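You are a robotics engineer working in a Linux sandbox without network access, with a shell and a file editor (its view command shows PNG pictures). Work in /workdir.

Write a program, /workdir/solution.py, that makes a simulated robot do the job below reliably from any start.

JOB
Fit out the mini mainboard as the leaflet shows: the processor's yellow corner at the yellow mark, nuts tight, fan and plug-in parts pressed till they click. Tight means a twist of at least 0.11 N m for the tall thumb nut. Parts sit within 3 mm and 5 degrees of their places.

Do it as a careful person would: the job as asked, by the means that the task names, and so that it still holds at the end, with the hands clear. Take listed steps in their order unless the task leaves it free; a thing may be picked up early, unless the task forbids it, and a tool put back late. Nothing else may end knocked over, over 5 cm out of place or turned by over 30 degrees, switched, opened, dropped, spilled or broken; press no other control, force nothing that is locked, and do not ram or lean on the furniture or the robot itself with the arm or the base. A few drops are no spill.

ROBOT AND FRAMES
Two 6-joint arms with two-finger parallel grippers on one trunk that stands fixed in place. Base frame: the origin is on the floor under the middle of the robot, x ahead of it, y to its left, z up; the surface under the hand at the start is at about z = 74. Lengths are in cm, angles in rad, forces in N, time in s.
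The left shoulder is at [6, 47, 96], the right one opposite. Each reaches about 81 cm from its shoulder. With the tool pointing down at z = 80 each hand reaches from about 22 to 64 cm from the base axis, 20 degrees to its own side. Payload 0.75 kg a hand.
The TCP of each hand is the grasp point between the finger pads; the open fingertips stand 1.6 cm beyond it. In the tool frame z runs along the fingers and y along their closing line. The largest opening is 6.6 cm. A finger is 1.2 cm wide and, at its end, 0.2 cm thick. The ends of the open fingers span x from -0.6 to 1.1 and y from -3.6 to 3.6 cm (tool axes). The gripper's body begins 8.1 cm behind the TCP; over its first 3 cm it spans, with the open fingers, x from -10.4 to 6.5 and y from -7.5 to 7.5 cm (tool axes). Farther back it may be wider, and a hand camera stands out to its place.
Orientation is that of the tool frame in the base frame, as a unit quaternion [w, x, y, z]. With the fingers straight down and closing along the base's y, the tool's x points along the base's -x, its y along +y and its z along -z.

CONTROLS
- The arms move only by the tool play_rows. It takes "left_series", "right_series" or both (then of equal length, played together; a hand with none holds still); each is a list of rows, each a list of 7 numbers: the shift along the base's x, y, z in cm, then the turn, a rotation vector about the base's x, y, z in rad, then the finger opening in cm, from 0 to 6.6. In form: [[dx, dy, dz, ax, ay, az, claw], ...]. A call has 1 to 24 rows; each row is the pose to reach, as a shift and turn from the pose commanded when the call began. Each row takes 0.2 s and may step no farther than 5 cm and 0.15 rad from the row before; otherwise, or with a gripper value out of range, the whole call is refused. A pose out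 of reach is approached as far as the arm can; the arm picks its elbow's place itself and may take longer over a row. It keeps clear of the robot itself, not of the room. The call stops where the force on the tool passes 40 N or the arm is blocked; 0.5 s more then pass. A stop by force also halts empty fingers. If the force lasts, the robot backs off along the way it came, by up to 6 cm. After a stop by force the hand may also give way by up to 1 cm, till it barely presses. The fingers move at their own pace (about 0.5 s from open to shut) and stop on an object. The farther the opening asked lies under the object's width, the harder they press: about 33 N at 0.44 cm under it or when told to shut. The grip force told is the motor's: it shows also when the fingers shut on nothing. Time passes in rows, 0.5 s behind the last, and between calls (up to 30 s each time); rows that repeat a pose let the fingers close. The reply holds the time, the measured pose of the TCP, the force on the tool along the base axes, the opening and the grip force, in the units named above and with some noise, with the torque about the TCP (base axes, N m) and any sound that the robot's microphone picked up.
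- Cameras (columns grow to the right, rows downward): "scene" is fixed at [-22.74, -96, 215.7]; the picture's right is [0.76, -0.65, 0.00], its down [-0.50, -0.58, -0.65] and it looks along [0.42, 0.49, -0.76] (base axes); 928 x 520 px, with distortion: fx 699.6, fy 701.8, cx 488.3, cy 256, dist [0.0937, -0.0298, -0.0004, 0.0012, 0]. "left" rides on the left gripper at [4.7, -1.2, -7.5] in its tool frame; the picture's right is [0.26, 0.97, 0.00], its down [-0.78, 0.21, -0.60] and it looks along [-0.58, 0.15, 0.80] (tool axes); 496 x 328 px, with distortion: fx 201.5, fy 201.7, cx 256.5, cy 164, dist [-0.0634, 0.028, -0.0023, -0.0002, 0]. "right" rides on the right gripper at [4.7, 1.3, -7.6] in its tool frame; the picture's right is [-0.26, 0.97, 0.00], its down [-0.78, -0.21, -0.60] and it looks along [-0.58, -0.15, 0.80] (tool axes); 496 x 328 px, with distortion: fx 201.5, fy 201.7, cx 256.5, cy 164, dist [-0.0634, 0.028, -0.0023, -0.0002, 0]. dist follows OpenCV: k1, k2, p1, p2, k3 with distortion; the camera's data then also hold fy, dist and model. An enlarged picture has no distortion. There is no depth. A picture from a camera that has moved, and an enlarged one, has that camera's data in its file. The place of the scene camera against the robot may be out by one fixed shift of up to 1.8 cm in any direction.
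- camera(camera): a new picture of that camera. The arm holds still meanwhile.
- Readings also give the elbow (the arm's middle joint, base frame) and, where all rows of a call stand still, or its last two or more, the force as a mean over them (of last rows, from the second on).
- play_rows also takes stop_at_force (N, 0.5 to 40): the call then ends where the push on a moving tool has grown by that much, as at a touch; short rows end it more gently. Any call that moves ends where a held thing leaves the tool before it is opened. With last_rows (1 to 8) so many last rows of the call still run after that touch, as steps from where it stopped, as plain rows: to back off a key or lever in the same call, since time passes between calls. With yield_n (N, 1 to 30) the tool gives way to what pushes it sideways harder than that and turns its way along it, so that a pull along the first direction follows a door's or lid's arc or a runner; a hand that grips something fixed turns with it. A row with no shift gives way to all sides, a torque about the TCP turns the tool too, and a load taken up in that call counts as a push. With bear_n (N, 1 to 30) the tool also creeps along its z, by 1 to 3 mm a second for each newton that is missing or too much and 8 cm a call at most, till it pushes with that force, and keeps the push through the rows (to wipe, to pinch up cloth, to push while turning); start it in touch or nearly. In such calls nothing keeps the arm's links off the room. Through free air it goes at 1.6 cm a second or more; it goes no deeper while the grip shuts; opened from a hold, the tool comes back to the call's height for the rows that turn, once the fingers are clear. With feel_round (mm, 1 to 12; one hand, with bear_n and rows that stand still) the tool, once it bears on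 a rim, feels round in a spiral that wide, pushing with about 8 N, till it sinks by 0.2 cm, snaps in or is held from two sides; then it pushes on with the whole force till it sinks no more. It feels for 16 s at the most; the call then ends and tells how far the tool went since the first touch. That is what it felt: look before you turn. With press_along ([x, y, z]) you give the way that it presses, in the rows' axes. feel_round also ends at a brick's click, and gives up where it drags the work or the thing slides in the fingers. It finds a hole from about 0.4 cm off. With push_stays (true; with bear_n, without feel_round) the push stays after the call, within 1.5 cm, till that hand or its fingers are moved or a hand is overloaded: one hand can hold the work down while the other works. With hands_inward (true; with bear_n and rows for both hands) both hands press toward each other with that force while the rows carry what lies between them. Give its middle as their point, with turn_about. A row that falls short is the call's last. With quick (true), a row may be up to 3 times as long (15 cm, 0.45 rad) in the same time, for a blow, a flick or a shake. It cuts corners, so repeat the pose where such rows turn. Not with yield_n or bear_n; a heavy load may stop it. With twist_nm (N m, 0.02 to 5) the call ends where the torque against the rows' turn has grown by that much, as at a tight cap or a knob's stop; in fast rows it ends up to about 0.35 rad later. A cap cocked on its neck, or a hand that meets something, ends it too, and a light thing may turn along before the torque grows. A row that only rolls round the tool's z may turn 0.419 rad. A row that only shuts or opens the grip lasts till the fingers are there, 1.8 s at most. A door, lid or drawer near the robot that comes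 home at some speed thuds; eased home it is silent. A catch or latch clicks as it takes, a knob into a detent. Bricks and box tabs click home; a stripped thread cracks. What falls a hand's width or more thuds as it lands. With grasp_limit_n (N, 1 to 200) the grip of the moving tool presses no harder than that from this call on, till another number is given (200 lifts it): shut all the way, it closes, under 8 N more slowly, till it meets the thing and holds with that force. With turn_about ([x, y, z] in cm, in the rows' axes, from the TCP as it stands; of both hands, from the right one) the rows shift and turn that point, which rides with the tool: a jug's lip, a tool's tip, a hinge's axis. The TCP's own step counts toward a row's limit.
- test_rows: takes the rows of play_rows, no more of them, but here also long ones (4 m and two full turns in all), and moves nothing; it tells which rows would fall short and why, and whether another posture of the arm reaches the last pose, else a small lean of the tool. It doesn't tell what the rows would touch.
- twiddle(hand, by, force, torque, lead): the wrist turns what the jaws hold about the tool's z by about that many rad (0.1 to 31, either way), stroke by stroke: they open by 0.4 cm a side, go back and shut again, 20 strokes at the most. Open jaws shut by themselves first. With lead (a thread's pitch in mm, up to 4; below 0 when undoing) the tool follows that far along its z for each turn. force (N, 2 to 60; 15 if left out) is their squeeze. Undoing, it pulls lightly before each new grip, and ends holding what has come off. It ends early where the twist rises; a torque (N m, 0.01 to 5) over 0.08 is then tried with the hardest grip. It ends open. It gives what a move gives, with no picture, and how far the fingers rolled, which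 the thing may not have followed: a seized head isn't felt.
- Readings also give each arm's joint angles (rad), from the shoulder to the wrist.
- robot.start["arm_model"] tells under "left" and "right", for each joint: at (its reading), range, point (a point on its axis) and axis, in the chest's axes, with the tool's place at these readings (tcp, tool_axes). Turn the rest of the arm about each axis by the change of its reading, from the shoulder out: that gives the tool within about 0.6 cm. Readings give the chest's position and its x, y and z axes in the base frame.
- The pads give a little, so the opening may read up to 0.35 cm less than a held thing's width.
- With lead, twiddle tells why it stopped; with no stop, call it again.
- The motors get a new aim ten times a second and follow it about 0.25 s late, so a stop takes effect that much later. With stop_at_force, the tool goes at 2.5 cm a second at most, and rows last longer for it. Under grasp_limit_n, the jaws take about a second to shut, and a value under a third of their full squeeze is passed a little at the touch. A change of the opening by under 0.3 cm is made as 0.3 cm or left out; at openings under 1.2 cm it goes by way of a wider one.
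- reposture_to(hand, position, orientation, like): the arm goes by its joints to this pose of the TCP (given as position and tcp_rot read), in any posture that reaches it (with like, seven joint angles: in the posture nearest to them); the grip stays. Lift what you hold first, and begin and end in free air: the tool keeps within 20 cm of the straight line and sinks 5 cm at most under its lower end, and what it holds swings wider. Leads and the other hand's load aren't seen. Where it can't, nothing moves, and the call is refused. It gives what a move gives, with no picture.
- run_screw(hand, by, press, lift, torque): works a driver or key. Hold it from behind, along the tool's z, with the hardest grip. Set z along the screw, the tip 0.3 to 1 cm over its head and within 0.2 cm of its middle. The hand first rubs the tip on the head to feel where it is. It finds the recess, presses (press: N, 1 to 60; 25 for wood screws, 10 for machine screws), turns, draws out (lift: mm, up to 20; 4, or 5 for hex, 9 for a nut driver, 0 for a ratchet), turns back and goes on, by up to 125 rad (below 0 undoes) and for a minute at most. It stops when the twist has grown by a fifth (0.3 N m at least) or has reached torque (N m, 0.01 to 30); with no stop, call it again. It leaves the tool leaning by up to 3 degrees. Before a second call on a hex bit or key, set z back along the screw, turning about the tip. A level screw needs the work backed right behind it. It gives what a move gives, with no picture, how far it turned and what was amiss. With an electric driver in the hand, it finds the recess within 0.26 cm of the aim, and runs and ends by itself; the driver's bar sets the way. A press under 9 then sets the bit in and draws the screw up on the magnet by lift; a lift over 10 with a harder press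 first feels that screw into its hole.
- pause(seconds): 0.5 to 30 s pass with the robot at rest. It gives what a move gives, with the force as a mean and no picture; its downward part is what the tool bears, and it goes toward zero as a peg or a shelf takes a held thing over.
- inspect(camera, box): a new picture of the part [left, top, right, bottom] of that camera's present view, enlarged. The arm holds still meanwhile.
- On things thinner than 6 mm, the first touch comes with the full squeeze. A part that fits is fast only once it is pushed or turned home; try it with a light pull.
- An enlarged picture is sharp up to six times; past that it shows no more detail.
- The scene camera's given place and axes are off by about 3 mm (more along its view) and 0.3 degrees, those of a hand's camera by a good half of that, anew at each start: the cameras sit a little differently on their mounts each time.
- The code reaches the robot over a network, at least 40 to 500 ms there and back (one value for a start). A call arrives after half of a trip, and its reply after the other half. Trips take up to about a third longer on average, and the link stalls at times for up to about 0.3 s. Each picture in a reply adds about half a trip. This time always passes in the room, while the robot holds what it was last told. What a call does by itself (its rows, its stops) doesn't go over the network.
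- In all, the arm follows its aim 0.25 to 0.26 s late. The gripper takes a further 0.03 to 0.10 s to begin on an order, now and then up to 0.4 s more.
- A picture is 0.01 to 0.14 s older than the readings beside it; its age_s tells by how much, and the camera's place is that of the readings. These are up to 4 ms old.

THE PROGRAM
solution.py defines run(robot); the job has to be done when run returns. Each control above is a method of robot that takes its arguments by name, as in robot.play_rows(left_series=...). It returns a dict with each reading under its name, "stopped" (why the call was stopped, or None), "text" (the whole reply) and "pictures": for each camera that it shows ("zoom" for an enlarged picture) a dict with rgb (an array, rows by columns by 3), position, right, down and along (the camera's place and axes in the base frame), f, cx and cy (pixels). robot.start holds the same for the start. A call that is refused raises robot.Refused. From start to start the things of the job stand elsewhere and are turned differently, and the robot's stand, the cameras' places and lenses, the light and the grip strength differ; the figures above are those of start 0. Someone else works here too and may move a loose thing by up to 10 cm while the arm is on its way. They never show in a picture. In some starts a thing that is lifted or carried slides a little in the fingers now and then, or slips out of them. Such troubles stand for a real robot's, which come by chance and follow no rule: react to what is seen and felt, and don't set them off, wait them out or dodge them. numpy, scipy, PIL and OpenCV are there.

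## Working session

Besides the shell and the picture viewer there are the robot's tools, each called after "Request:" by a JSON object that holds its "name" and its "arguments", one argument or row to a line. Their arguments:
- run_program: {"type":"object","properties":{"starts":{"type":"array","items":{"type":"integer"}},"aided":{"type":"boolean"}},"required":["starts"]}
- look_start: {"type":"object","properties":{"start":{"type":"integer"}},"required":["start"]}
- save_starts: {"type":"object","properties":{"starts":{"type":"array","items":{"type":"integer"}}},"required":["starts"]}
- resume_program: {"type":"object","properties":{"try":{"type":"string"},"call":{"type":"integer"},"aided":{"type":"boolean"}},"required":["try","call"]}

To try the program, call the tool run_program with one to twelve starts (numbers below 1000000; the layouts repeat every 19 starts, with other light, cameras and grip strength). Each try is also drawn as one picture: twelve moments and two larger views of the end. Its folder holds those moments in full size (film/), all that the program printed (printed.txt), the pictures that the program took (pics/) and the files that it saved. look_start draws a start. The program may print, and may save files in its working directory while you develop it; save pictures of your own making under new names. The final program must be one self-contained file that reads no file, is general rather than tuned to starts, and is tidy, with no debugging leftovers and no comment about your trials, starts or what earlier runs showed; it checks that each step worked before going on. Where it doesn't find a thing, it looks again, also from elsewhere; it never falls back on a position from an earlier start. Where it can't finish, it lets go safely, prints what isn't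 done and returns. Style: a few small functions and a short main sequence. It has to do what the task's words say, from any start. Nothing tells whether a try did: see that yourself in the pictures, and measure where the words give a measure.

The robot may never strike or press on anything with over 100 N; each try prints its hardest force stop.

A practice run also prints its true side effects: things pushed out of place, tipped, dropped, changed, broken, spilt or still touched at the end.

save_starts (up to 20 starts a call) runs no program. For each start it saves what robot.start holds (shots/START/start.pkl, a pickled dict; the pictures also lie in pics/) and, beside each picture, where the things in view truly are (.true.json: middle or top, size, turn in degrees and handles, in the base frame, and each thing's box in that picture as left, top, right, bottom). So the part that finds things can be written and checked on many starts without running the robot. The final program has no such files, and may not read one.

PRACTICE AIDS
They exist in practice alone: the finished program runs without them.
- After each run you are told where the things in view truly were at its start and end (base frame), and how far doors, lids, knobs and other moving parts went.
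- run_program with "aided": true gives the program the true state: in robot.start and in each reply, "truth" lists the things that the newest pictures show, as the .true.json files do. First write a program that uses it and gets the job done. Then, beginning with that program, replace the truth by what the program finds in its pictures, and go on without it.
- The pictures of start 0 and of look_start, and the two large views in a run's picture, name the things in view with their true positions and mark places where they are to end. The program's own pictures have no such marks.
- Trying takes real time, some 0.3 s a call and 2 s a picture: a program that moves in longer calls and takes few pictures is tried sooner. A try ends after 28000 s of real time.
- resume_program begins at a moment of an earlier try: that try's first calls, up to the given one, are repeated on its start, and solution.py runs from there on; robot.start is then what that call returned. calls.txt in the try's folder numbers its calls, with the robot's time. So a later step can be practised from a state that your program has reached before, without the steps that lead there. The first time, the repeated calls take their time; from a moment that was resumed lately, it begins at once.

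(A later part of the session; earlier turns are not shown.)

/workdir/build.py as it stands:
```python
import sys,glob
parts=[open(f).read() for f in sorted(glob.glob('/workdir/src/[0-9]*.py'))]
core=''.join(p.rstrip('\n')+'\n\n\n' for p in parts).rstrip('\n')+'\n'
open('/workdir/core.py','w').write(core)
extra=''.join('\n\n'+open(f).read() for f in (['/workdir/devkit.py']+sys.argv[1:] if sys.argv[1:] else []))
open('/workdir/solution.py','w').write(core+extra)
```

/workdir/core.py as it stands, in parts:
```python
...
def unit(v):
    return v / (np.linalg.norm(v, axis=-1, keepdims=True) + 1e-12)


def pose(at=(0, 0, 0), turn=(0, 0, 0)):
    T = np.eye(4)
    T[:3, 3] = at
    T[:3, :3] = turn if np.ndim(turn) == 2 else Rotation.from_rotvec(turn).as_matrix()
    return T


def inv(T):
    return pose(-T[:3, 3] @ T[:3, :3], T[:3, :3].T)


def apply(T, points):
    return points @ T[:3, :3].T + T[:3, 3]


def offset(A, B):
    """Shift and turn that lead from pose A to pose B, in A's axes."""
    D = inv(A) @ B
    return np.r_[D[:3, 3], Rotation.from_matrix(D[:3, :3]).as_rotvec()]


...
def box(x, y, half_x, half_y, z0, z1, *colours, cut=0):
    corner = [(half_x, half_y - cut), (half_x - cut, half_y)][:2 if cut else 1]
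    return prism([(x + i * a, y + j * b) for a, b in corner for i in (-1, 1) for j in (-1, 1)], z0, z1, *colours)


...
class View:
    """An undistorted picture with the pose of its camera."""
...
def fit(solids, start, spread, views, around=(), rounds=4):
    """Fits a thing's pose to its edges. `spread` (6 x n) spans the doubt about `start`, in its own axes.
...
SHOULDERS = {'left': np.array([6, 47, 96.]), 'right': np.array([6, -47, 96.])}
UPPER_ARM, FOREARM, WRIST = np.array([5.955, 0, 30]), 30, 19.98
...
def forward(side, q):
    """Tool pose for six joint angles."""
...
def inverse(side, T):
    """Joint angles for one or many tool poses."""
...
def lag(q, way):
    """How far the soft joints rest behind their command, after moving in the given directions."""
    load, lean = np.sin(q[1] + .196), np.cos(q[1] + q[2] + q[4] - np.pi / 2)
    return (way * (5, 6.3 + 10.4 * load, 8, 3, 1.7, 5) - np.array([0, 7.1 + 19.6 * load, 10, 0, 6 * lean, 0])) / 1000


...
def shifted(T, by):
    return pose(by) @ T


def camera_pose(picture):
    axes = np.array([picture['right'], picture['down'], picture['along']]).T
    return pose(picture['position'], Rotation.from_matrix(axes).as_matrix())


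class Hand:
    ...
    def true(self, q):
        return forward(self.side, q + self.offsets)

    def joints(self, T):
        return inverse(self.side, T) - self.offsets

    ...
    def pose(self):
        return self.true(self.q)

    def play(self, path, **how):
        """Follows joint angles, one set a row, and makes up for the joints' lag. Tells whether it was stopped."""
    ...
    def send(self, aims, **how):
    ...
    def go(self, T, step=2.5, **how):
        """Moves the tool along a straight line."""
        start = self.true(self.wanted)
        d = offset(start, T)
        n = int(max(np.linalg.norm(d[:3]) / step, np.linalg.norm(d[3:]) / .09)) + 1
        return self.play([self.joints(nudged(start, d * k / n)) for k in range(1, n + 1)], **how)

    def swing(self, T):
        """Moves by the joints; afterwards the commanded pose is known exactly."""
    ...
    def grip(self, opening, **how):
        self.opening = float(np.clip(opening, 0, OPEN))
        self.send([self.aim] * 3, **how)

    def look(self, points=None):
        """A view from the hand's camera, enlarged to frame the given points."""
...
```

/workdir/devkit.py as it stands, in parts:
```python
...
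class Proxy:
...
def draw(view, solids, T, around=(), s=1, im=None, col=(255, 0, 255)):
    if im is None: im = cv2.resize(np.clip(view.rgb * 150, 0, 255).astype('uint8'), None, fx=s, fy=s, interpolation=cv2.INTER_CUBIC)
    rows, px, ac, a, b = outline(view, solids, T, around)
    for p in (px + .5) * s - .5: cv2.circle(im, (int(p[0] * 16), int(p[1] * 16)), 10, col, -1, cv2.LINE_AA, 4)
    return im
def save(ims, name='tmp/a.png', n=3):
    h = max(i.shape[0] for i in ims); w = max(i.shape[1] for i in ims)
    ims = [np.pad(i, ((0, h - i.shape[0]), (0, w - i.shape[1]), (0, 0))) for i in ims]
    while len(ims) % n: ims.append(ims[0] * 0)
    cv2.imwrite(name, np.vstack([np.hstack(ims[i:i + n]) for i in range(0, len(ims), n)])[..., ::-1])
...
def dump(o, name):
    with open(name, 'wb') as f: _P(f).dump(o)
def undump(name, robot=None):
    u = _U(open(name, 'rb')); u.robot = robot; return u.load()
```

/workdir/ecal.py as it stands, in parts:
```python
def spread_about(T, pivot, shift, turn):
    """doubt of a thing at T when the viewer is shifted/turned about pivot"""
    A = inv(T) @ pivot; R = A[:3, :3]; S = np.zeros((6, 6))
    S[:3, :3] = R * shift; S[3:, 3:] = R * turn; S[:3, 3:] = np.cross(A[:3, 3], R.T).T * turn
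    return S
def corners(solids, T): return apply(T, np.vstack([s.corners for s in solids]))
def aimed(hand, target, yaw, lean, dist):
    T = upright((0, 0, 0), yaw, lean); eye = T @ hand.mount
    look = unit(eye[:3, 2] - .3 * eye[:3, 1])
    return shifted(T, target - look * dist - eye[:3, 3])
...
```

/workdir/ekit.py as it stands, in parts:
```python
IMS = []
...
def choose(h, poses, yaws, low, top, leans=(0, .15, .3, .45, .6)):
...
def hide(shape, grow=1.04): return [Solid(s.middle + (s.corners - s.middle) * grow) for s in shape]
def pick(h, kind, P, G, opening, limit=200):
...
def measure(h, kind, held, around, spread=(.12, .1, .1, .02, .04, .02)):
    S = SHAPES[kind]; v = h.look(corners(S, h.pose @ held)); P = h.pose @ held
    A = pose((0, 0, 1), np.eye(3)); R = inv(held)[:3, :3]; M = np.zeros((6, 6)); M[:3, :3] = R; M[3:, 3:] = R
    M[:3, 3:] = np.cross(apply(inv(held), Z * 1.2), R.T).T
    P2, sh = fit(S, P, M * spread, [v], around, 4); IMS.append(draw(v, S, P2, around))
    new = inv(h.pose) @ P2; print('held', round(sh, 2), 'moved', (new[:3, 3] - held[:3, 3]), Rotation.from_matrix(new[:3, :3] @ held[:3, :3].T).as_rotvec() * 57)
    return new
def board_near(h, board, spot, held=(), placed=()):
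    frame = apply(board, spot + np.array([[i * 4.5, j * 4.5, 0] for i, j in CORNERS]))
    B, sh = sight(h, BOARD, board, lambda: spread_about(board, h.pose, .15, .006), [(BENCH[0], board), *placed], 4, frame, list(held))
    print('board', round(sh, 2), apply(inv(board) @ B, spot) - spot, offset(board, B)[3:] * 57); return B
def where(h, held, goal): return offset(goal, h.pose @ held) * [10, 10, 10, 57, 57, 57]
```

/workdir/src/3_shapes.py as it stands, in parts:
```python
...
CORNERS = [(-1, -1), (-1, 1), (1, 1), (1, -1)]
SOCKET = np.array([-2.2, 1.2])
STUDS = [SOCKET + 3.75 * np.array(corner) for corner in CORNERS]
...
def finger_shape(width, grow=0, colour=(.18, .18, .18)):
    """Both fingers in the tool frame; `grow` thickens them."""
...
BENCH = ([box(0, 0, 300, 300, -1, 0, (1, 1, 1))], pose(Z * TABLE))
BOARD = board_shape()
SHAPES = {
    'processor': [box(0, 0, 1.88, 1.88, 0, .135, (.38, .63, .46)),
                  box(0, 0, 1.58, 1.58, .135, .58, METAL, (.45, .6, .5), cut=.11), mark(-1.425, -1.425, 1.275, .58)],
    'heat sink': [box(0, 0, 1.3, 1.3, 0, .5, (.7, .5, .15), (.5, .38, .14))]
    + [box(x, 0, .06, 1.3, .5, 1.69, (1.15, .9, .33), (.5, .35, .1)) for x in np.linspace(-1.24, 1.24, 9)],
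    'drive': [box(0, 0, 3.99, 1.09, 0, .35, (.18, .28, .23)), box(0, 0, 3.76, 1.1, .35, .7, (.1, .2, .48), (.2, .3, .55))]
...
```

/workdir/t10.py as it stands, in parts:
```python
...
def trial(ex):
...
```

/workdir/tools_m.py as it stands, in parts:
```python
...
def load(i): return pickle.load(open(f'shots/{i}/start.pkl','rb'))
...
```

```bash
cd /workdir && cat >> t10.py <<'EOF'
import json,glob
print('=====')
S2=[];ims=[]
for f in sorted(glob.glob(f'runs/021_start4/pics/*zoom.png'))[:30]:
    p=json.load(open(f[:-3]+'json')); p['rgb']=cv2.imread(f)[...,::-1]
    for h,q,seen in S:
        if abs(inverse(h.side,camera_pose(p)@inv(h.given_mount))-q).max()<1e-3:
            v=View(p,h.true(q)@h.mount,h.white); v.covers=[(finger_shape(6.6,.06,None),h.true(q))]
            B,sh=fit(BOARD,board,spread_about(board,h.true(q),.3,.015),[v],[(BENCH[0],board)],rounds=5)
            print(f[-12:],round(sh,2),p.get('age_s'),offset(h.true(q)@seen,B)*[10,10,10,1000,1000,1000]); S2.append((h,q,inv(h.true(q))@B))
S=S2; print(trial(z)[8:])
EOF
python3 t10.py | sed -n '/=====/,$p'; sed -n 28,40p runs/021_start4/calls.txt | cut -c1-150
```

```text
=====
013_zoom.png 0.9 0.034 [ 0.05 -0.01 -0.03  0.07 -1.31 -0.24]
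015_zoom.png 0.88 0.044 [-0.   -0.03 -0.   -0.64  0.61  0.2 ]
017_zoom.png 0.85 0.037 [ 0.04  0.01  0.05 -1.04 -0.63  0.46]
020_zoom.png 0.86 0.034 [-0.    0.01  0.07  0.44 -1.55 -0.13]
022_zoom.png 0.88 0.041 [ 0.   -0.04 -0.01 -0.48  0.49  0.52]
025_zoom.png 0.89 0.054 [ 0.03 -0.03  0.03  1.13 -0.15  0.67]
027_zoom.png 0.92 0.04 [ 0.01 -0.    0.07  0.81 -1.73  0.28]
030_zoom.png 0.89 0.05 [ 0.02 -0.    0.13 -0.65 -0.97 -0.04]
042_zoom.png 0.88 0.026 [-1.32  1.33 -2.49 18.24 -3.88 -5.78]
044_zoom.png 0.84 0.026 [ -0.89   0.14  -0.89  -0.3  -18.01  -1.67]
047_zoom.png 0.86 0.026 [ 0.   -0.04  0.03 -0.97 -0.37 -0.28]
049_zoom.png 0.85 0.046 [-0.02  0.01 -0.02  0.28 -0.42  0.11]
051_zoom.png 0.84 0.052 [-0.4  -0.08  0.01 -2.28 -3.57  3.66]
054_zoom.png 0.83 0.029 [-0.01 -0.03  0.02 -0.4  -1.13  0.42]
056_zoom.png 0.84 0.042 [ 0.04  0.    0.02  1.52 -0.16 -0.11]
059_zoom.png 0.91 0.052 [ 0.02 -0.03  0.02  0.33  0.7   0.96]
[40.49  2.81] [0.3  0.46 0.24 2.16 1.52 0.56] [0.62 0.58 0.29 2.79 2.45 2.13]
     [-0.87 -0.08  0.08  1.6   0.08 -2.08] []
     [ 1.    0.02  0.37 -2.94  0.32  2.27] []
[[ 0.62  0.96 -0.    4.01  0.65  0.95]
 [ 0.6  -0.18 -0.33  2.51 -0.78 -0.6 ]
 [ 0.27  0.69  0.44  0.7   0.76 -1.2 ]
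 [ 0.22 -0.24  0.35  1.37  1.71  0.66]
 [-0.71 -0.44 -0.23  5.46  6.    4.96]
 [ 0.31  0.06 -0.1   1.85  1.3  -1.11]
 [ 1.21 -0.37  0.24 -0.03 -0.81 -2.7 ]
 [ 0.43  0.93 -0.38 -2.09  2.25 -0.27]]
28 32.4 s play_rows
29 32.6 s inspect
30 34.3 s play_rows
31 34.5 s inspect
32 36.1 s play_rows
33 36.3 s inspect
34 38.3 s reposture_to
35 38.6 s inspect
36 40.5 s reposture_to
37 40.8 s inspect
38 43.5 s reposture_to
39 43.7 s inspect
40 45.5 s reposture_to
```

```bash
cd /workdir && cat > e7.py <<'EOF'
def jac(h):
    T = h.true(h.q); return np.array([np.r_[(U[:3, 3] - T[:3, 3]) / 100, Rotation.from_matrix(U[:3, :3] @ T[:3, :3].T).as_rotvec()] / 1e-5 for U in (h.true(h.q + d) for d in np.eye(6) * 1e-5)])
REC = []
def rec(h):
    r = h.reply; REC.append((inverse(h.side, h.aim) - h.q, jac(h) @ np.r_[h.force, r[h.side + '_torque']], h.q))
def polar(h, d):
    r = unit((h.pose[:3, 3] - SHOULDERS[h.side]) * (1, 1, 0)); return np.array([d @ r, d @ np.cross(Z, r), d[2]]) * 10
def run(robot):
    robot = Proxy(robot, 50)
    (L, R), board, park, n, _ = undump('/workdir/runs/021_start4/cal.pkl', robot); h = R
    P = pose((27.65, -21.5, 74), Z * np.radians(-44.6)); seat = pose((2.6, -6.2, 1.5))
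    G = choose(h, [P, board @ seat], np.arange(4) * np.pi / 2, .6, 1.69)
    held = pick(h, 'heat sink', P, G, 3.8)
    h.go(shifted(h.pose, Z * 4)); h.swing(shifted(board @ seat @ inv(held), Z * 8)); h.go(shifted(board @ seat @ inv(held), Z * 2), 1)
    board = board_near(h, board, seat[:3, 3], [(hide(SHAPES['heat sink']), h.pose @ held)])
    held = measure(h, 'heat sink', held, [(BOARD, board), BENCH])
    dump(((L, R), board, park, robot.n, held), 'hover.pkl'); print('call', robot.n)
    goal = board @ seat; T = shifted(goal @ inv(held), Z * .9); rng = np.random.default_rng(0)
    rad = unit((T[:3, 3] - SHOULDERS[h.side]) * (1, 1, 0)); tan = np.cross(Z, rad)
    err = lambda: polar(h, h.pose[:3, 3] - T[:3, 3])
    def stats(name, E): E = np.array(E); print(name, 'mean', E.mean(0), 'sd', E.std(0), E[:, 1].round(1))
    E = []
    for k in range(12): h.wanted = h.q; h.go(shifted(T, tan * .12 * (-1) ** (k // 2)), .3); E.append(err() - [0, 1.2 * (-1) ** (k // 2), 0]); rec(h)
    stats('direct', E)
    for name, back, rows in (('slow', .6, 6), ('fast', .6, 2), ('far', 1.5, 5)):
        E = []
        for k in range(10):
            d = rng.normal(size=3) * .03
            h.play([h.joints(shifted(T, d + (tan + Z) * back * f)) for f in [1, 1, *np.linspace(1, 0, rows + 1)[1:]]]); E.append(err() - polar(h, d)); rec(h)
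        stats(name, E)
    dump(REC, 'rec.pkl'); save(IMS, 'o.png', 2)
EOF
python3 build.py ecal.py ekit.py e7.py
```

```text
(no output)
```

Request:
{"name": "resume_program", "arguments": {
  "try": "021_start4",
  "call": 50
}}

```text
start 4: the program ran to its end; ended at 156 s after 63 calls; force stops 0; side effects: pc chip sink is still touched; pc chip sink does not stay where it was left; picture: runs/022_start4/film.png
truly, at the start (base frame, cm): green mainboard middle [40.8, 2.9, 76.0], turned -92.0 degrees; processor middle [30.9, 19.0, 75.7], turned -93.0 degrees; low cooler middle [46.3, 20.5, 75.5], turned -86.0 degrees; orange spacer middle [46.1, 35.7, 74.6], turned -87.0 degrees; orange spacer middle [36.5, 41.0, 74.6], turned -29.0 degrees; orange spacer middle [60.6, 30.0, 74.6], turned 125.0 degrees; orange spacer middle [38.3, 16.4, 74.6], turned -101.0 degrees; tall thumb nut middle [46.2, -10.0, 75.0], turned -21.0 degrees; tall thumb nut middle [49.3, -15.5, 75.3], turned 130.0 degrees; tall thumb nut middle [68.8, -22.3, 75.0], turned -33.0 degrees; tall thumb nut middle [50.5, -32.6, 75.0], turned 174.0 degrees; red memory module middle [35.7, -9.8, 76.2], turned -92.0 degrees; red memory module middle [35.6, -14.0, 76.2], turned -92.0 degrees; small fan middle [37.3, 34.9, 74.6], turned -148.0 degrees; blue drive middle [33.8, -25.6, 74.6], turned -75.0 degrees; gold heat sink middle [28.1, -21.5, 74.8], turned -44.0 degrees
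truly, at the end (base frame, cm): green mainboard middle [40.8, 2.9, 76.0], turned -92.0 degrees; processor middle [30.9, 19.0, 75.7], turned -93.0 degrees; low cooler middle [46.3, 20.5, 75.5], turned -86.0 degrees; orange spacer middle [46.1, 35.7, 74.6], turned -87.0 degrees; orange spacer middle [36.5, 41.0, 74.6], turned -29.0 degrees; orange spacer middle [60.6, 30.0, 74.6], turned 125.0 degrees; orange spacer middle [38.3, 16.4, 74.6], turned -101.0 degrees; tall thumb nut middle [46.2, -10.0, 75.0], turned -21.0 degrees; tall thumb nut middle [49.3, -15.5, 75.3], turned 130.0 degrees; tall thumb nut middle [68.8, -22.3, 75.0], turned -33.0 degrees; tall thumb nut middle [50.5, -32.6, 75.0], turned 174.0 degrees; red memory module middle [35.7, -9.8, 76.2], turned -92.0 degrees; red memory module middle [35.6, -14.0, 76.2], turned -92.0 degrees; small fan middle [37.3, 34.9, 74.6], turned -148.0 degrees; gold heat sink middle [34.6, 0.4, 77.3], turned -92.0 degrees; purple radio module middle [59.0, -33.1, 74.7], turned 135.0 degrees
grasp (np.float64(1.5707963267948966), 0)
seen 0.71 [-0.02  0.05 -0.01  0.02 -0.01  0.  ]
settle (array([ 0.06, -0.04, -0.04]), 3)
width 2.48 32.9
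held 0.53 moved [ 0.05 -0.08  0.  ] [-0.11 -0.19 -0.07]
board 0.86 [-0.02 -0.03 -0.02] [ 0.28 -0.07  0.16]
held 0.66 moved [-0.05 -0.01  0.04] [ 0.03 -0.92 -0.12]
call 71
direct mean [-0.04  0.67 -0.09] sd [0.45 0.6  0.38] [ 1.4  1.2  0.9  0.9  1.   1.2 -0.1 -0.1  1.3  0.7 -0.2 -0.1]
slow mean [ 0.14  0.02 -0.19] sd [1.35 0.59 1.11] [-0.6  0.8 -0.4  0.6 -0.6  0.9  0.6 -0.4 -0.2 -0.5]
fast mean [-0.62 -1.22 -0.19] sd [0.89 0.56 0.75] [-1.3 -1.6 -1.6 -0.5 -0.9 -0.6 -2.  -2.1 -0.5 -1. ]
far mean [-0.79 -0.38 -0.4 ] sd [0.49 0.61 0.72] [-0.8 -1.5 -0.2 -0.7  0.4 -0.2 -1.1 -0.4  0.5  0.1]
```

```bash
cd /workdir && python3 - <<'EOF'
exec(open('core.py').read()); exec(open('devkit.py').read())
R=undump('runs/022_start4/rec.pkl'); d=np.array([r[0] for r in R]); t=np.array([r[1] for r in R])
for j in range(6):
    A=np.c_[d[:,j],np.ones(len(d))]; c=np.linalg.lstsq(A,t[:,j],rcond=None)[0]; print(j,c,(A@c-t[:,j]).std().round(3),t[:,j].std().round(3),(d[:,j].std()*1000).round(1))
print(R[0][2])
EOF
```

```text
0 [-11.03   0.08] 0.222 0.224 2.4
1 [-45.51  -0.76] 0.406 0.542 7.9
2 [-52.57  -0.54] 0.488 0.564 5.4
3 [-0.46  0.05] 0.084 0.084 1.9
4 [-27.94   0.11] 0.316 0.329 3.2
5 [-5.94  0.01] 0.024 0.034 4.0
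[ 1.03  0.9   1.07 -0.    1.15  1.06]
```

View /workdir/runs/022_start4/o.png

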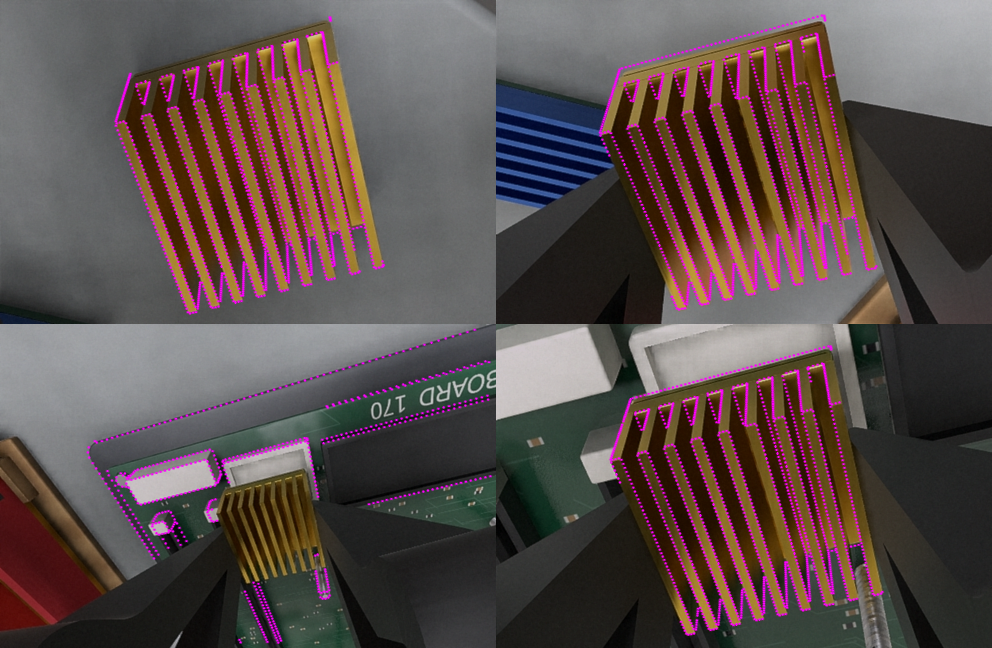

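```bash
cd /workdir && cat >> ekit.py <<'EOF'
def jac(h):
    T = h.true(h.q); return np.array([np.r_[(U[:3, 3] - T[:3, 3]) / 100, Rotation.from_matrix(U[:3, :3] @ T[:3, :3].T).as_rotvec()] / 1e-5 for U in (h.true(h.q + d) for d in np.eye(6) * 1e-5)])
REC = []
def rec(h):
    r = h.reply; REC.append((inverse(h.side, h.aim) - h.q, jac(h) @ np.r_[h.force, r[h.side + '_torque']], h.q))
def axes(h, T):
    r = unit((T[:3, 3] - WRIST * T[:3, 2] - SHOULDERS[h.side]) * (1, 1, 0)); return np.array([r, np.cross(Z, r), Z])
def line_up(h, T, tol=.025, tries=8):
    A = axes(h, T); bias = 0; h.go(T, .5)
    for k in range(tries):
        e = A[1] @ (h.pose[:3, 3] - T[:3, 3])
        if abs(e) < tol: break
        if k: bias -= .4 * e
        h.play([h.joints(shifted(T, A[1] * bias + (A[1] + Z) * .6 * f)) for f in [1, 1, *np.linspace(1, 0, 6)[1:]]])
    return k
def sounds(h): return [l for l in h.reply['text'].split('\n') if 'sound' in l.lower() or 'click' in l.lower()] or ''
def down(h, T, steps=3):
    """like go, but keeps the joints that only turn the arm's plane where they are"""
    q0, q1 = h.wanted.copy(), h.joints(T); q1[[0, 3, 5]] = q0[[0, 3, 5]] = h.q[[0, 3, 5]]
    return h.play([q0 + (q1 - q0) * (k + 1) / steps for k in range(steps)])
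EOF
cat > e8.py <<'EOF'
def run(robot):
    robot = Proxy(robot, 71)
    (L, R), board, park, n, held = undump('/workdir/runs/022_start4/hover.pkl', robot); h = R
    goal = board @ pose((2.6, -6.2, 1.5)); T = goal @ inv(held); A = axes(h, T)
    err = lambda: A @ ((h.pose @ held)[:3, 3] - goal[:3, 3]) * 10
    for trial in range(4):
        h.go(shifted(T, Z * 1.5))
        k = line_up(h, shifted(T, Z * .7 - A[0] * .2)); print('lined', k, err(), where(h, held, goal)[3:])
        for r, z in ((-.2, .2), (-.1, 0), (0, -.1), (.1, -.2), (.2, -.3)):
            down(h, shifted(T, A[0] * r + Z * z)); print('   ', r, z, err(), A @ h.force, sounds(h))
    base = h.aim
    for z in (0, .3, .6, .9, 1.2, 1.5, 1.8, 2.1):
        st = h.send([shifted(base, -Z * z - A[0] * z * .5)] * 4); rec(h); print(z, st, err(), A @ h.force, h.reply['right_torque'], sounds(h))
        if st: break
    print(h.reply['text'][-300:])
    h.go(T); h.grip(3.8); h.go(shifted(T, Z * 3)); h.look(corners(SHAPES['heat sink'], goal))
    dump(REC, 'rec.pkl')
EOF
python3 build.py ecal.py ekit.py e8.py
```

```text
(no output)
```

Request:
{"name": "resume_program", "arguments": {
  "try": "022_start4",
  "call": 71
}}

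```text
start 4: the program ran to its end; ended at 156 s after 50 calls; force stops 0; side effects: none; picture: runs/023_start4/film.png
truly, at the start (base frame, cm): green mainboard middle [40.8, 2.9, 76.0], turned -92.0 degrees; processor middle [30.9, 19.0, 75.7], turned -93.0 degrees; low cooler middle [46.3, 20.5, 75.5], turned -86.0 degrees; orange spacer middle [46.1, 35.7, 74.6], turned -87.0 degrees; orange spacer middle [36.5, 41.0, 74.6], turned -29.0 degrees; orange spacer middle [60.6, 30.0, 74.6], turned 125.0 degrees; orange spacer middle [38.3, 16.4, 74.6], turned -101.0 degrees; tall thumb nut middle [46.2, -10.0, 75.0], turned -21.0 degrees; tall thumb nut middle [49.3, -15.5, 75.3], turned 130.0 degrees; tall thumb nut middle [68.8, -22.3, 75.0], turned -33.0 degrees; tall thumb nut middle [50.5, -32.6, 75.0], turned 174.0 degrees; red memory module middle [35.7, -9.8, 76.2], turned -92.0 degrees; red memory module middle [35.6, -14.0, 76.2], turned -92.0 degrees; small fan middle [37.3, 34.9, 74.6], turned -148.0 degrees; blue drive middle [33.8, -25.6, 74.6], turned -75.0 degrees; gold heat sink middle [28.1, -21.5, 74.8], turned -44.0 degrees
truly, at the end (base frame, cm): green mainboard middle [40.8, 2.8, 76.0], turned -91.0 degrees; processor middle [30.9, 19.0, 75.7], turned -93.0 degrees; low cooler middle [46.3, 20.5, 75.5], turned -86.0 degrees; orange spacer middle [46.1, 35.7, 74.6], turned -87.0 degrees; orange spacer middle [36.5, 41.0, 74.6], turned -29.0 degrees; orange spacer middle [60.6, 30.0, 74.6], turned 125.0 degrees; orange spacer middle [38.3, 16.4, 74.6], turned -101.0 degrees; tall thumb nut middle [46.2, -10.0, 75.0], turned -21.0 degrees; tall thumb nut middle [49.3, -15.5, 75.3], turned 130.0 degrees;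 tall thumb nut middle [68.8, -22.3, 75.0], turned -33.0 degrees; tall thumb nut middle [50.5, -32.6, 75.0], turned 174.0 degrees; red memory module middle [35.7, -9.8, 76.2], turned -92.0 degrees; red memory module middle [35.6, -14.0, 76.2], turned -92.0 degrees; small fan middle [37.3, 34.9, 74.6], turned -148.0 degrees; blue drive middle [33.8, -25.6, 74.6], turned -75.0 degrees; gold heat sink middle [34.5, 0.4, 76.4], turned -92.0 degrees
lined 4 [-2.34  0.11  6.55] [ 0.1  -0.04 -0.24]
    -0.2 0.2 [-1.07  0.54  2.23] [-0.56 -0.44  0.3 ] 
    -0.1 0 [-0.2  -0.07  1.33] [-5.47 -0.72  2.4 ] 
    0 -0.1 [-0.26 -0.08  1.34] [-7.13  0.17  3.8 ] 
    0.1 -0.2 [-0.12 -0.17  1.25] [-12.3   -0.27   7.2 ] 
    0.2 -0.3 [-0.01 -0.24  1.16] [-8.51 -0.05  9.4 ] 
lined 2 [-0.31 -0.17  8.5 ] [0.08 0.28 0.1 ]
    -0.2 0.2 [-1.27  0.36  2.1 ] [-2.48 -0.5   1.5 ] 
    -0.1 0 [-0.47  0.44  1.58] [-5.67  0.43  2.2 ] 
    0 -0.1 [-0.42  0.36  1.48] [-7.79 -0.1   5.  ] 
    0.1 -0.2 [-0.3   0.23  1.4 ] [-11.43  -0.58   6.7 ] 
    0.2 -0.3 [-0.17  0.03  1.33] [-14.8   -0.55   9.2 ] 
lined 2 [-4.7  -0.02  4.16] [-0.35 -0.42 -0.02]
    -0.2 0.2 [-1.16  0.29  1.52] [-3.57  0.6   4.2 ] 
    -0.1 0 [-0.2   0.25  1.79] [-5.4   1.16  2.2 ] 
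    0 -0.1 [-0.05  0.09  1.71] [-6.35 -0.19  3.  ] 
    0.1 -0.2 [0.08 0.05 1.63] [-11.19   0.6    7.3 ] 
    0.2 -0.3 [ 0.19 -0.02  1.54] [-12.54  -0.06   8.4 ] 
lined 2 [-1.47  0.19  7.12] [ 0.08  0.19 -0.23]
    -0.2 0.2 [-0.84  0.23  2.91] [-0.38 -0.34  0.9 ] 
    -0.1 0 [-0.96 -0.16  1.43] [-4.99  0.25  3.  ] 
    0 -0.1 [-0.91 -0.24  1.35] [-10.27  -0.6    6.  ] 
    0.1 -0.2 [-0.8  -0.22  1.38] [-12.84   1.27   8.2 ] 
    0.2 -0.3 [-0.75 -0.3   1.3 ] [-15.01  -0.79   8.4 ] 
0 False [-0.75 -0.3   1.3 ] [-14.47   0.34   8.92] [-0.05, 0.06, 0.14] 
0.3 False [-0.67 -0.25  1.2 ] [-11.55  -0.01  11.53] [-0.2, 0.16, 0.13] 
0.6 False [-0.53 -0.29  0.98] [-8.2  -0.08 16.76] [-0.29, 0.24, 0.2] 
0.9 False [-0.85 -0.04  0.06] [-7.97  0.55 17.51] [-0.38, 0.16, 0.03] 
1.2 False [-0.86  0.01  0.05] [-8.25  0.33 19.2 ] [-0.4, 0.23, 0.02] 
1.5 False [-0.71  0.14 -0.1 ] [-7.75  0.19 20.4 ] [-0.46, 0.22, 0.01] 
1.8 False [-0.64 -0.02 -0.19] [-8.08  0.14 21.4 ] [-0.43, 0.24, 0.01] 
2.1 False [-0.46  0.08 -0.43] [-8.52 -0.03 23.59] [-0.46, 0.26, -0.02] 
rasp_force: 33.2
right_joint angles: [1.03, 0.887, 0.0, 1.115, -0.005, 1.077, 1.065]
right_elbow: [19.88, -23.79, 110.29]
right joints allow a turn about the tool's z of: [1.92, -4.014]
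chest position: [-0.03, -0.03, 96.0]
chest axes: [[1.0, 0.0, 0.0004], [0.0, 1.0, 0.0002], [-0.0004, -0.0002, 1.0]]
```

```bash
cd /workdir && python3 - <<'EOF'
exec(open('core.py').read()); exec(open('devkit.py').read())
R=undump('runs/023_start4/rec.pkl'); d=np.array([r[0] for r in R]); t=np.array([r[1] for r in R])
print((d*1000).round(1)); print(t)
for j in (1,2,4):
    A=np.c_[d[:,j],np.ones(len(d))]; c=np.linalg.lstsq(A,t[:,j],rcond=None)[0]; print(j,c,(A@c-t[:,j]).std().round(3),t[:,j].std().round(3),(d[:,j].std()*1000).round(1))
EOF
tail -22 runs/023_start4/calls.txt | cut -c1-200
```

```text
[[ -0.   -0.1 -20.3   0.3 -16.8  -0.1]
 [ -0.2  -1.8  -6.5   0.3 -28.9  -0.2]
 [  0.    0.1  -0.4  -0.  -32.5   0.1]
 [ -0.5   5.2  -3.    0.5 -27.8   1.4]
 [ -1.2   9.2  -0.2   2.1 -29.1   0. ]
 [ -0.4  14.5  -0.4  -0.5 -26.3   1.9]
 [ -1.1  16.9   5.3   2.4 -30.7  -0. ]
 [ -1.   22.9   3.4   1.8 -25.8   0.4]]
[[  0.18  -2.23   2.18   0.01   2.93  -0.14]
 [  0.01  -4.02   0.71  -0.08   2.53  -0.14]
 [  0.07  -7.4   -1.69  -0.16   1.95  -0.22]
 [  0.25  -7.8   -1.92  -0.09   1.92  -0.05]
 [  0.12  -8.63  -2.25  -0.1    2.    -0.04]
 [  0.04  -9.33  -2.7   -0.16   1.91  -0.04]
 [  0.01  -9.84  -2.89  -0.15   1.93  -0.04]
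 [ -0.12 -10.93  -3.33  -0.18   2.    -0.01]]
1 [-281.07   -5.17] 1.427 2.781 8.5
2 [-226.81   -2.11] 0.625 1.801 7.4
4 [59.08  3.75] 0.237 0.354 4.4
100 126.5 s play_rows
101 127.4 s play_rows
102 128.6 s play_rows
103 130.7 s play_rows
104 132.8 s play_rows
105 134.2 s play_rows
106 135.6 s play_rows
107 136.9 s play_rows
108 138.2 s play_rows
109 139.5 s play_rows
110 141.1 s play_rows
111 142.6 s play_rows
112 144.1 s play_rows
113 145.6 s play_rows
114 147.2 s play_rows
115 148.7 s play_rows
116 150.2 s play_rows
117 151.7 s play_rows
118 152.6 s play_rows
119 154.1 s play_rows
120 155.2 s play_rows
121 155.5 s inspect
```

```bash
cd /workdir && cat > e9.py <<'EOF'
def run(robot):
    robot = Proxy(robot, 71)
    (L, R), board, park, n, held = undump('/workdir/runs/022_start4/hover.pkl', robot); h = R
    goal = board @ pose((2.6, -6.2, 1.5)); T = goal @ inv(held); A = axes(h, T)
    err = lambda: A @ ((h.pose @ held)[:3, 3] - goal[:3, 3]) * 10
    h.go(shifted(T, Z * 1.5))
    k = line_up(h, shifted(T, Z * .7 - A[0] * .15)); print('lined', k, err(), where(h, held, goal)[3:])
    down(h, shifted(T, -Z * .05)); print(err())
    K = np.array([43, 265, 227, 10, 50, 10.])
    def push(F, M=(0, 0, 0), rows=4):
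        st = h.send([forward(h.side, h.q + lag(h.q, 0 * h.q) + jac(h) @ np.r_[F, M] / K)] * rows); rec(h)
        print(np.round(A @ F), st, err(), A @ h.force, h.reply['right_torque'], extra(h.reply).replace('Left', '')[60:200])
    for f in (4, 8, 12, 15, 18, 21, 24, 28): push(-Z * f)
    for F in (A[0] * 5, -A[0] * 5, A[1] * 3, -A[1] * 3, A[1] * 5, -A[1] * 5): push(F - Z * 12)
    for m in (.1, -.1, .2, -.2): push(-Z * 12, Z * m)
    push(Z * 0)
    h.go(T); h.grip(3.8); h.go(shifted(T, Z * 3))
    dump(REC, 'rec.pkl')
EOF
python3 build.py ecal.py ekit.py e9.py
```

```text
(no output)
```

Request:
{"name": "resume_program", "arguments": {
  "try": "022_start4",
  "call": 71
}}

```text
start 4: the program crashed; ended at 104 s after 15 calls; force stops 0; side effects: pc chip sink is still touched; picture: runs/024_start4/film.png
truly, at the start (base frame, cm): green mainboard middle [40.8, 2.9, 76.0], turned -92.0 degrees; processor middle [30.9, 19.0, 75.7], turned -93.0 degrees; low cooler middle [46.3, 20.5, 75.5], turned -86.0 degrees; orange spacer middle [46.1, 35.7, 74.6], turned -87.0 degrees; orange spacer middle [36.5, 41.0, 74.6], turned -29.0 degrees; orange spacer middle [60.6, 30.0, 74.6], turned 125.0 degrees; orange spacer middle [38.3, 16.4, 74.6], turned -101.0 degrees; tall thumb nut middle [46.2, -10.0, 75.0], turned -21.0 degrees; tall thumb nut middle [49.3, -15.5, 75.3], turned 130.0 degrees; tall thumb nut middle [68.8, -22.3, 75.0], turned -33.0 degrees; tall thumb nut middle [50.5, -32.6, 75.0], turned 174.0 degrees; red memory module middle [35.7, -9.8, 76.2], turned -92.0 degrees; red memory module middle [35.6, -14.0, 76.2], turned -92.0 degrees; small fan middle [37.3, 34.9, 74.6], turned -148.0 degrees; blue drive middle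 [33.8, -25.6, 74.6], turned -75.0 degrees; gold heat sink middle [28.1, -21.5, 74.8], turned -44.0 degrees
truly, at the end (base frame, cm): green mainboard middle [40.8, 2.9, 76.0], turned -92.0 degrees; processor middle [30.9, 19.0, 75.7], turned -93.0 degrees; low cooler middle [46.3, 20.5, 75.5], turned -86.0 degrees; orange spacer middle [46.1, 35.7, 74.6], turned -87.0 degrees; orange spacer middle [36.5, 41.0, 74.6], turned -29.0 degrees; orange spacer middle [60.6, 30.0, 74.6], turned 125.0 degrees; orange spacer middle [38.3, 16.4, 74.6], turned -101.0 degrees; tall thumb nut middle [46.2, -10.0, 75.0], turned -21.0 degrees; tall thumb nut middle [49.3, -15.5, 75.3], turned 130.0 degrees; tall thumb nut middle [68.8, -22.3, 75.0], turned -33.0 degrees; tall thumb nut middle [50.5, -32.6, 75.0], turned 174.0 degrees; red memory module middle [35.7, -9.8, 76.2], turned -92.0 degrees; red memory module middle [35.6, -14.0, 76.2], turned -92.0 degrees; small fan middle [37.3, 34.9, 74.6], turned -148.0 degrees; blue drive middle [33.8, -25.6, 74.6], turned -75.0 degrees; gold heat sink middle [34.5, 0.5, 76.4], turned -93.0 degrees
lined 0 [-0.62 -0.29  6.84] [ 0.1  -0.06  0.08]
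[0.72 0.11 1.43]
[ 0.  0. -4.] False [-0.46  0.3   1.54] [-1.44  0.04  2.29] [0.07, -0.07, -0.02] 14]
[ 0.  0. -8.] False [-0.25  0.53  1.28] [ 0.83 -0.3   3.94] [-0.06, 0.0, 0.0] 14]
[  0.   0. -12.] False [0.04 0.47 0.98] [ 1.9  -0.86 10.06] [-0.11, -0.01, 0.02] 14]
[  0.   0. -15.] False [-0.07  0.55  0.96] [ 0.95 -1.   11.9 ] [0.05, -0.04, 0.0] 14]
[  0.   0. -18.] False [ 0.38  0.42 -0.09] [ 1.49 -0.58 13.64] [-0.03, -0.12, -0.02] 14] | heard: snap
[  0.   0. -21.] False [ 0.39  0.59 -0.2 ] [ 0.   -0.73 16.72] [-0.08, -0.16, 0.05] 14]
[  0.   0. -24.] False [ 0.41  0.7  -0.35] [ 1.12 -0.76 18.34] [-0.06, -0.16, 0.19] 14]
[  0.   0. -28.] False [ 0.5   0.84 -0.49] [ 2.1  -0.93 23.01] [-0.14, -0.03, 0.09] 14]
[  5.   0. -12.] False [ 0.38  0.66 -0.29] [-4.87 -0.42 11.43] [-0.45, 0.11, 0.13] 14]
[ -5.  -0. -12.] False [ 0.17  0.77 -0.29] [7.43 0.33 7.27] [0.11, -0.23, 0.01] 14]
[ -0.   3. -12.] False [ 0.32  1.31 -0.2 ] [-1.73 -7.42  8.4 ] [-0.1, -0.3, 0.35] 14]
Traceback (most recent call last):
  File "solution.py", line 679, in run
    for F in (A[0] * 5, -A[0] * 5, A[1] * 3, -A[1] * 3, A[1] * 5, -A[1] * 5): push(F - Z * 12)
                                                                              ~~~~^^^^^^^^^^^^
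  File "solution.py", line 676, in push
    st = h.send([forward(h.side, h.q + lag(h.q, 0 * h.q) + jac(h) @ np.r_[F, M] / K)] * rows); rec(h)
  File "solution.py", line 427, in send
    self.note(self.robot.play_rows(**{self.side + '_series': np.round(rows, 5).tolist()}, **how))
              ~~~~~~~~~~~~~~~~~~~~^^^^^^^^^^^^^^^^^^^^^^^^^^^^^^^^^^^^^^^^^^^^^^^^^^^^^^^^^^^^^^
  File "solution.py", line 524, in call
    r = f(**kw); s.n += 1
Refused: row 1 steps farther than a row can; nothing moved
```

```bash
cd /workdir && python3 - <<'EOF'
exec(open('core.py').read()); exec(open('devkit.py').read())
R=undump('runs/024_start4/rec.pkl'); d=np.array([r[0]-lag(r[2],0*r[2]) for r in R]); t=np.array([r[1] for r in R])
for j in range(6):
    A=np.c_[d[:,j],np.ones(len(d))]; c=np.linalg.lstsq(A,t[:,j],rcond=None)[0]; print(j,c,(A@c-t[:,j]).std().round(3),t[:,j].std().round(3),(d[:,j].std()*1000).round(1))
EOF
```

```text
Traceback (most recent call last):
  File "<stdin>", line 2, in <module>
  File "<string>", line 43, in undump
FileNotFoundError: [Errno 2] No such file or directory: 'runs/024_start4/rec.pkl'
```

```bash
cd /workdir
cat >> ekit.py <<'EOF'
KJ = np.array([110, 265, 227, 30, 50, 20.])
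def push(h, F, rows=3):
    return h.send([forward(h.side, h.q + lag(h.q, 0 * h.q) + jac(h)[:, :3] @ F / KJ)] * rows)
def heard(h): return [l for l in h.reply['text'].split('\n') if 'heard' in l]
def watch_pose(h, target):
    way = unit((target - SHOULDERS[h.side]) * (1, 1, 0))
    return aimed(h, target, np.arctan2(way[1], way[0]), .6, 37)
BODY = [box(5.25, 0, 1.5, 3, -9.2, -6.8), box(0, 0, 2.6, 7.5, -10.5, -8.1), box(-4, 0, 6.5, 5, -14, -10.5), box(0, 0, 3, 4, -24, -10.5)]
class W: pass
def mounted(w): return [(S, w.board @ T) for S, T in w.mounted]
def register(h, w, frames, covers):
    views = [h.look(f) for f in frames]
    for v in views: v.covers += covers
    B, sh = fit(BOARD, w.board, spread_about(w.board, h.pose, .15, .008), views, [(BENCH[0], w.board), *mounted(w)], 4)
    for v in views: del v.covers[1:]
    return views, B, sh
def relate(h, o, w, kind, held, goal, show=True):
    S = SHAPES[kind]; P = h.pose @ held
    near = np.vstack([corners(S, P), corners(S, w.board @ goal)])
    wide = apply(w.board, goal[:3, 3] + np.array([[i * 6, j * 6, 0] for i, j in CORNERS]))
    own, B, sh = register(h, w, (wide, near), [(hide(S, 1.1), P)]); d = apply(inv(w.board) @ B, goal[:3, 3]) - goal[:3, 3]; w.board = B
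    P = h.pose @ held; gripper = [(finger_shape(h.width, .06, None), h.pose), (BODY, h.pose)]
    far, B2, sh2 = register(o, w, (wide, near), [(hide(S, 1.1), P), *gripper])
    for v in far: v.T = B @ inv(B2) @ v.T; v.covers += gripper
    R = inv(held)[:3, :3]; M = np.zeros((6, 6)); M[:3, :3] = R; M[3:, 3:] = R; M[:3, 3:] = np.cross(apply(inv(held), Z * 1.2), R.T).T
    around = [(BOARD, B), (BENCH[0], B), *mounted(w)]
    P2, sh3 = fit(S, P, M * (.15, .06, .15, .012, .04, .012), [own[1], far[1]], around, 4); new = inv(h.pose) @ P2
    if show: IMS.extend([draw(own[1], S, P2, around), draw(far[1], S, P2, around), draw(far[0], BOARD, B, [(BENCH[0], B), (hide(S), P2), *mounted(w)])])
    print('relate', np.round([sh, sh2, sh3], 2), 'board', d, 'held', new[:3, 3] - held[:3, 3], Rotation.from_matrix(new[:3, :3] @ held[:3, :3].T).as_rotvec() * 57)
    return new
def carry(h, o, w, held, goal, above, park):
    T = w.board @ goal @ inv(held)
    h.go(shifted(h.pose, Z * 5)); h.swing(shifted(T, Z * (above + 5))); o.swing(watch_pose(o, apply(w.board, goal[:3, 3]))); h.go(shifted(T, Z * above), 1)
def pecks(h, o, w, kind, held, goal, top, inside, tries=8):
    """top: height of the rim over the seat; inside: counts as in below this"""
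    rng = np.random.default_rng(1)
    for k in range(tries):
        if k % 3 == 0:
            if k: h.go(shifted(w.board @ goal @ inv(held), Z * (top + 1)))
            held = relate(h, o, w, kind, held, goal, k == 0)
        G = w.board @ goal; T = G @ inv(held); A = axes(h, T)
        err = lambda: A @ ((h.pose @ held)[:3, 3] - G[:3, 3]) * 10
        T = shifted(T, rng.normal(size=2) @ A[:2] * .04 * (k % 3 > 0))
        n = line_up(h, shifted(T, Z * (top + .45) - A[0] * .13), .03); a = err()
        down(h, shifted(T, Z * (inside - .2) + A[0] * .03), 4); print('  peck', n, a, err(), where(h, held, G)[3:], A @ h.force, heard(h))
        if err()[2] < inside * 10: return held
    print('FAILED'); return held
def press(h, w, held, goal, forces):
    G = w.board @ goal
    for f in forces:
        push(h, -Z * f); print('  press', f, where(h, held, G), h.force, heard(h))
        if heard(h): break
    push(h, -Z * 0)
def release(h, w, kind, goal, opening, up=4):
    h.grip(opening); h.wanted = h.q; h.go(shifted(h.pose, Z * up), 1.5); w.mounted.append((SHAPES[kind], goal))
EOF
cat > e10.py <<'EOF'
def run(robot):
    robot = Proxy(robot, 50); w = W(); w.mounted = []
    (L, R), w.board, park, n, _ = undump('/workdir/runs/021_start4/cal.pkl', robot); h, o = L, R
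    four = np.arange(4) * np.pi / 2
    P = pose((30.68, 19, 75.4), Z * np.radians(-93)); goal = pose((*SOCKET, 1.5))
    held = pick(h, 'processor', P, choose(h, [P, w.board @ goal], four, .22, .58), 4.4)
    carry(h, o, w, held, goal, 1.5, park)
    held = pecks(h, o, w, 'processor', held, goal, .19, .1); press(h, w, held, goal, [4]); release(h, w, 'processor', goal, 3.8)
    for at, stud in zip([(45.95, 35.55), (36.35, 40.85), (60.4, 29.85), (38.1, 16.35)], STUDS):
        P = pose((*at, 74), w.board[:3, :3]); goal = pose((*stud, 1.36))
        G = choose(h, [P, shifted(w.board @ goal, Z * 2)], np.arange(12) * np.pi / 6, .3, 1.2)
        held = pick(h, 'spacer', P, G, 2.6)
        carry(h, o, w, held, goal, 3.6, park)
        held = pecks(h, o, w, 'spacer', held, goal, 2.6, 2.3)
        down(h, shifted(w.board @ goal @ inv(held), Z * 1.6)); print('  down', where(h, held, w.board @ goal), h.force)
        release(h, w, 'spacer', goal, 2.2)
    dump(((L, R), w, park, robot.n), 'state.pkl'); print('call', robot.n)
    save([i for k, i in enumerate(IMS) if k % 5 > 1], 'o.png', 3)
EOF
python3 build.py ecal.py ekit.py e10.py
```

```text
(no output)
```

Request:
{"name": "resume_program", "arguments": {
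  "try": "021_start4",
  "call": 50
}}

```text
start 4: the program ran to its end; ended at 249 s after 145 calls; force stops 7, the hardest at 55 N; side effects: none; picture: runs/025_start4/film.png
truly, at the start (base frame, cm): green mainboard middle [40.8, 2.9, 76.0], turned -92.0 degrees; processor middle [30.9, 19.0, 75.7], turned -93.0 degrees; low cooler middle [46.3, 20.5, 75.5], turned -86.0 degrees; orange spacer middle [46.1, 35.7, 74.6], turned -87.0 degrees; orange spacer middle [36.5, 41.0, 74.6], turned -29.0 degrees; orange spacer middle [60.6, 30.0, 74.6], turned 125.0 degrees; orange spacer middle [38.3, 16.4, 74.6], turned -101.0 degrees; tall thumb nut middle [46.2, -10.0, 75.0], turned -21.0 degrees; tall thumb nut middle [49.3, -15.5, 75.3], turned 130.0 degrees; tall thumb nut middle [68.8, -22.3, 75.0], turned -33.0 degrees; tall thumb nut middle [50.5, -32.6, 75.0], turned 174.0 degrees; red memory module middle [35.7, -9.8, 76.2], turned -92.0 degrees; red memory module middle [35.6, -14.0, 76.2], turned -92.0 degrees; small fan middle [37.3, 34.9, 74.6], turned -148.0 degrees; blue drive middle [33.8, -25.6, 74.6], turned -75.0 degrees; gold heat sink middle [28.1, -21.5, 74.8], turned -44.0 degrees
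truly, at the end (base frame, cm): green mainboard middle [40.8, 2.9, 76.0], turned -92.0 degrees; processor middle [42.1, 5.1, 75.8], turned -92.0 degrees; low cooler middle [46.3, 20.5, 75.5], turned -86.0 degrees; orange spacer middle [38.5, 8.9, 76.0], turned -114.0 degrees; orange spacer middle [46.0, 8.7, 76.0], turned -30.0 degrees; orange spacer middle [60.6, 30.0, 74.6], turned 125.0 degrees; orange spacer middle [38.3, 1.4, 76.0], turned -100.0 degrees; tall thumb nut middle [46.2, -10.0, 75.0], turned -21.0 degrees; tall thumb nut middle [49.3, -15.5, 75.3], turned 130.0 degrees; tall thumb nut middle [68.8, -22.3, 75.0], turned -33.0 degrees; tall thumb nut middle [50.5, -32.6, 75.0], turned 174.0 degrees; red memory module middle [35.7, -9.8, 76.2], turned -92.0 degrees; red memory module middle [35.6, -14.0, 76.2], turned -92.0 degrees; small fan middle [37.3, 34.9, 74.6], turned -148.0 degrees; blue drive middle [33.8, -25.6, 74.6], turned -75.0 degrees; gold heat sink middle [28.1, -21.5, 74.8], turned -44.0 degrees
grasp (np.float64(1.5707963267948966), 0)
seen 0.89 [ 0.04  0.    0.02  0.01  0.01 -0.33]
settle (array([-0.03, -0.01, -0.04]), 3)
width 3.08 33.8
held 0.83 moved [-0.07  0.05  0.01] [-0.23 -0.69  0.3 ]
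relate [0.88 0.76 0.76] board [0.   0.01 0.02] held [ 0.01  0.01 -0.01] [-0.06 -0.35  0.04]
  peck 0 [-1.19  0.15  6.57] [0.36 0.07 0.28] [-0.13  0.14  0.11] [-9.42  0.56  3.8 ] []
  press 4 [ 0.11  0.39  0.28 -0.13  0.14  0.11] [-0.62  1.24  2.79] []
grasp (np.float64(1.0471975511965976), 0)
seen 0.96 [ 0.    0.    0.01 -0.   -0.    0.  ]
settle (array([-0.07, -0.  , -0.05]), 2)
width 1.12 32.9
held 0.3 moved [ 0.03 -0.04 -0.01] [ 0.    0.42 -0.03]
relate [0.82 0.81 0.57] board [-0.01 -0.02  0.01] held [ 0.02 -0.   -0.01] [-0.01  0.09 -0.  ]
  peck 2 [ 0.28 -0.07 32.1 ] [ 0.12 -0.04 21.32] [ 0.07  0.1  -0.27] [-3.93 -0.51  1.1 ] []
  down [ 0.21  0.42 16.52  0.06  0.09 -0.28] [0.1 0.4 1.3]
grasp (np.float64(1.0471975511965976), 0)
seen 0.9 [ 0.02  0.03  0.01 -0.   -0.    0.  ]
settle (array([-0.07,  0.  ,  0.05]), 0)
width 1.08 33.2
held 0.34 moved [-0.21 -0.02 -0.07] [ 0.06 -0.04 -0.02]
relate [0.9  0.78 0.84] board [-0.01  0.02  0.02] held [-0.01  0.    0.04] [-0.    0.01  0.  ]
  peck 3 [-0.14 -0.01 30.93] [ 0.24  0.01 20.65] [-0.18  0.08  0.06] [-5.8  -0.36  0.8 ] []
  down [ 0.04 -0.08 15.93  0.11 -0.13  0.03] [ 2.  -1.2  1.8]
grasp (np.float64(0.5235987755982988), 0)
seen 0.84 [ 0.18  0.01  0.02  0.   -0.   -0.01]
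settle (array([ 0.7 , -1.52,  2.01]), 4)
width 0.0 26.0
held 0.05 moved [0.24 0.01 0.  ] [-0.05  0.74  0.17]
relate [0.84 0.76 0.01] board [0. 0. 0.] held [ 0.05  0.   -0.05] [0.   0.49 0.03]
  peck 0 [-1.6   0.27 30.  ] [ 0.33 -0.63 19.37] [-0.08 -0.06  0.06] [-6.98  0.01  0.1 ] []
  down [ 0.39 -0.3  15.33  0.03 -0.12 -0.02] [-0.1 -1.   0.4]
grasp (np.float64(0.5235987755982988), 0)
seen 0.63 [ 0.05 -0.08  0.01 -0.    0.    0.01]
settle (array([-0.07,  0.06, -0.07]), 3)
width 1.08 33.3
held 0.22 moved [ 0.03 -0.02 -0.  ] [-0.    0.31 -0.02]
relate [0.85 0.76 0.73] board [-0.    0.01 -0.03] held [-0.01  0.    0.04] [-0.02  0.32  0.01]
  peck 0 [-1.42  0.18 30.8 ] [ 0.26  0.41 21.51] [ 0.18 -0.09  0.  ] [-3.76 -0.65  0.6 ] []
  down [-0.05  0.43 16.31  0.08 -0.03  0.05] [ 0.3 -0.4  1.4]
call 195
```

```bash
cd /workdir && ls runs/025_start4/film; python3 -c "
import cv2,numpy as np
a=cv2.imread('runs/025_start4/o.png'); cv2.imwrite('tmp/a.png',a[:972])"
```

```text
00_57s.png
01_68s.png
02_79s.png
03_96s.png
04_108s.png
05_122s.png
06_137s.png
07_152s.png
08_170s.png
09_202s.png
10_226s.png
11_249s.png
```

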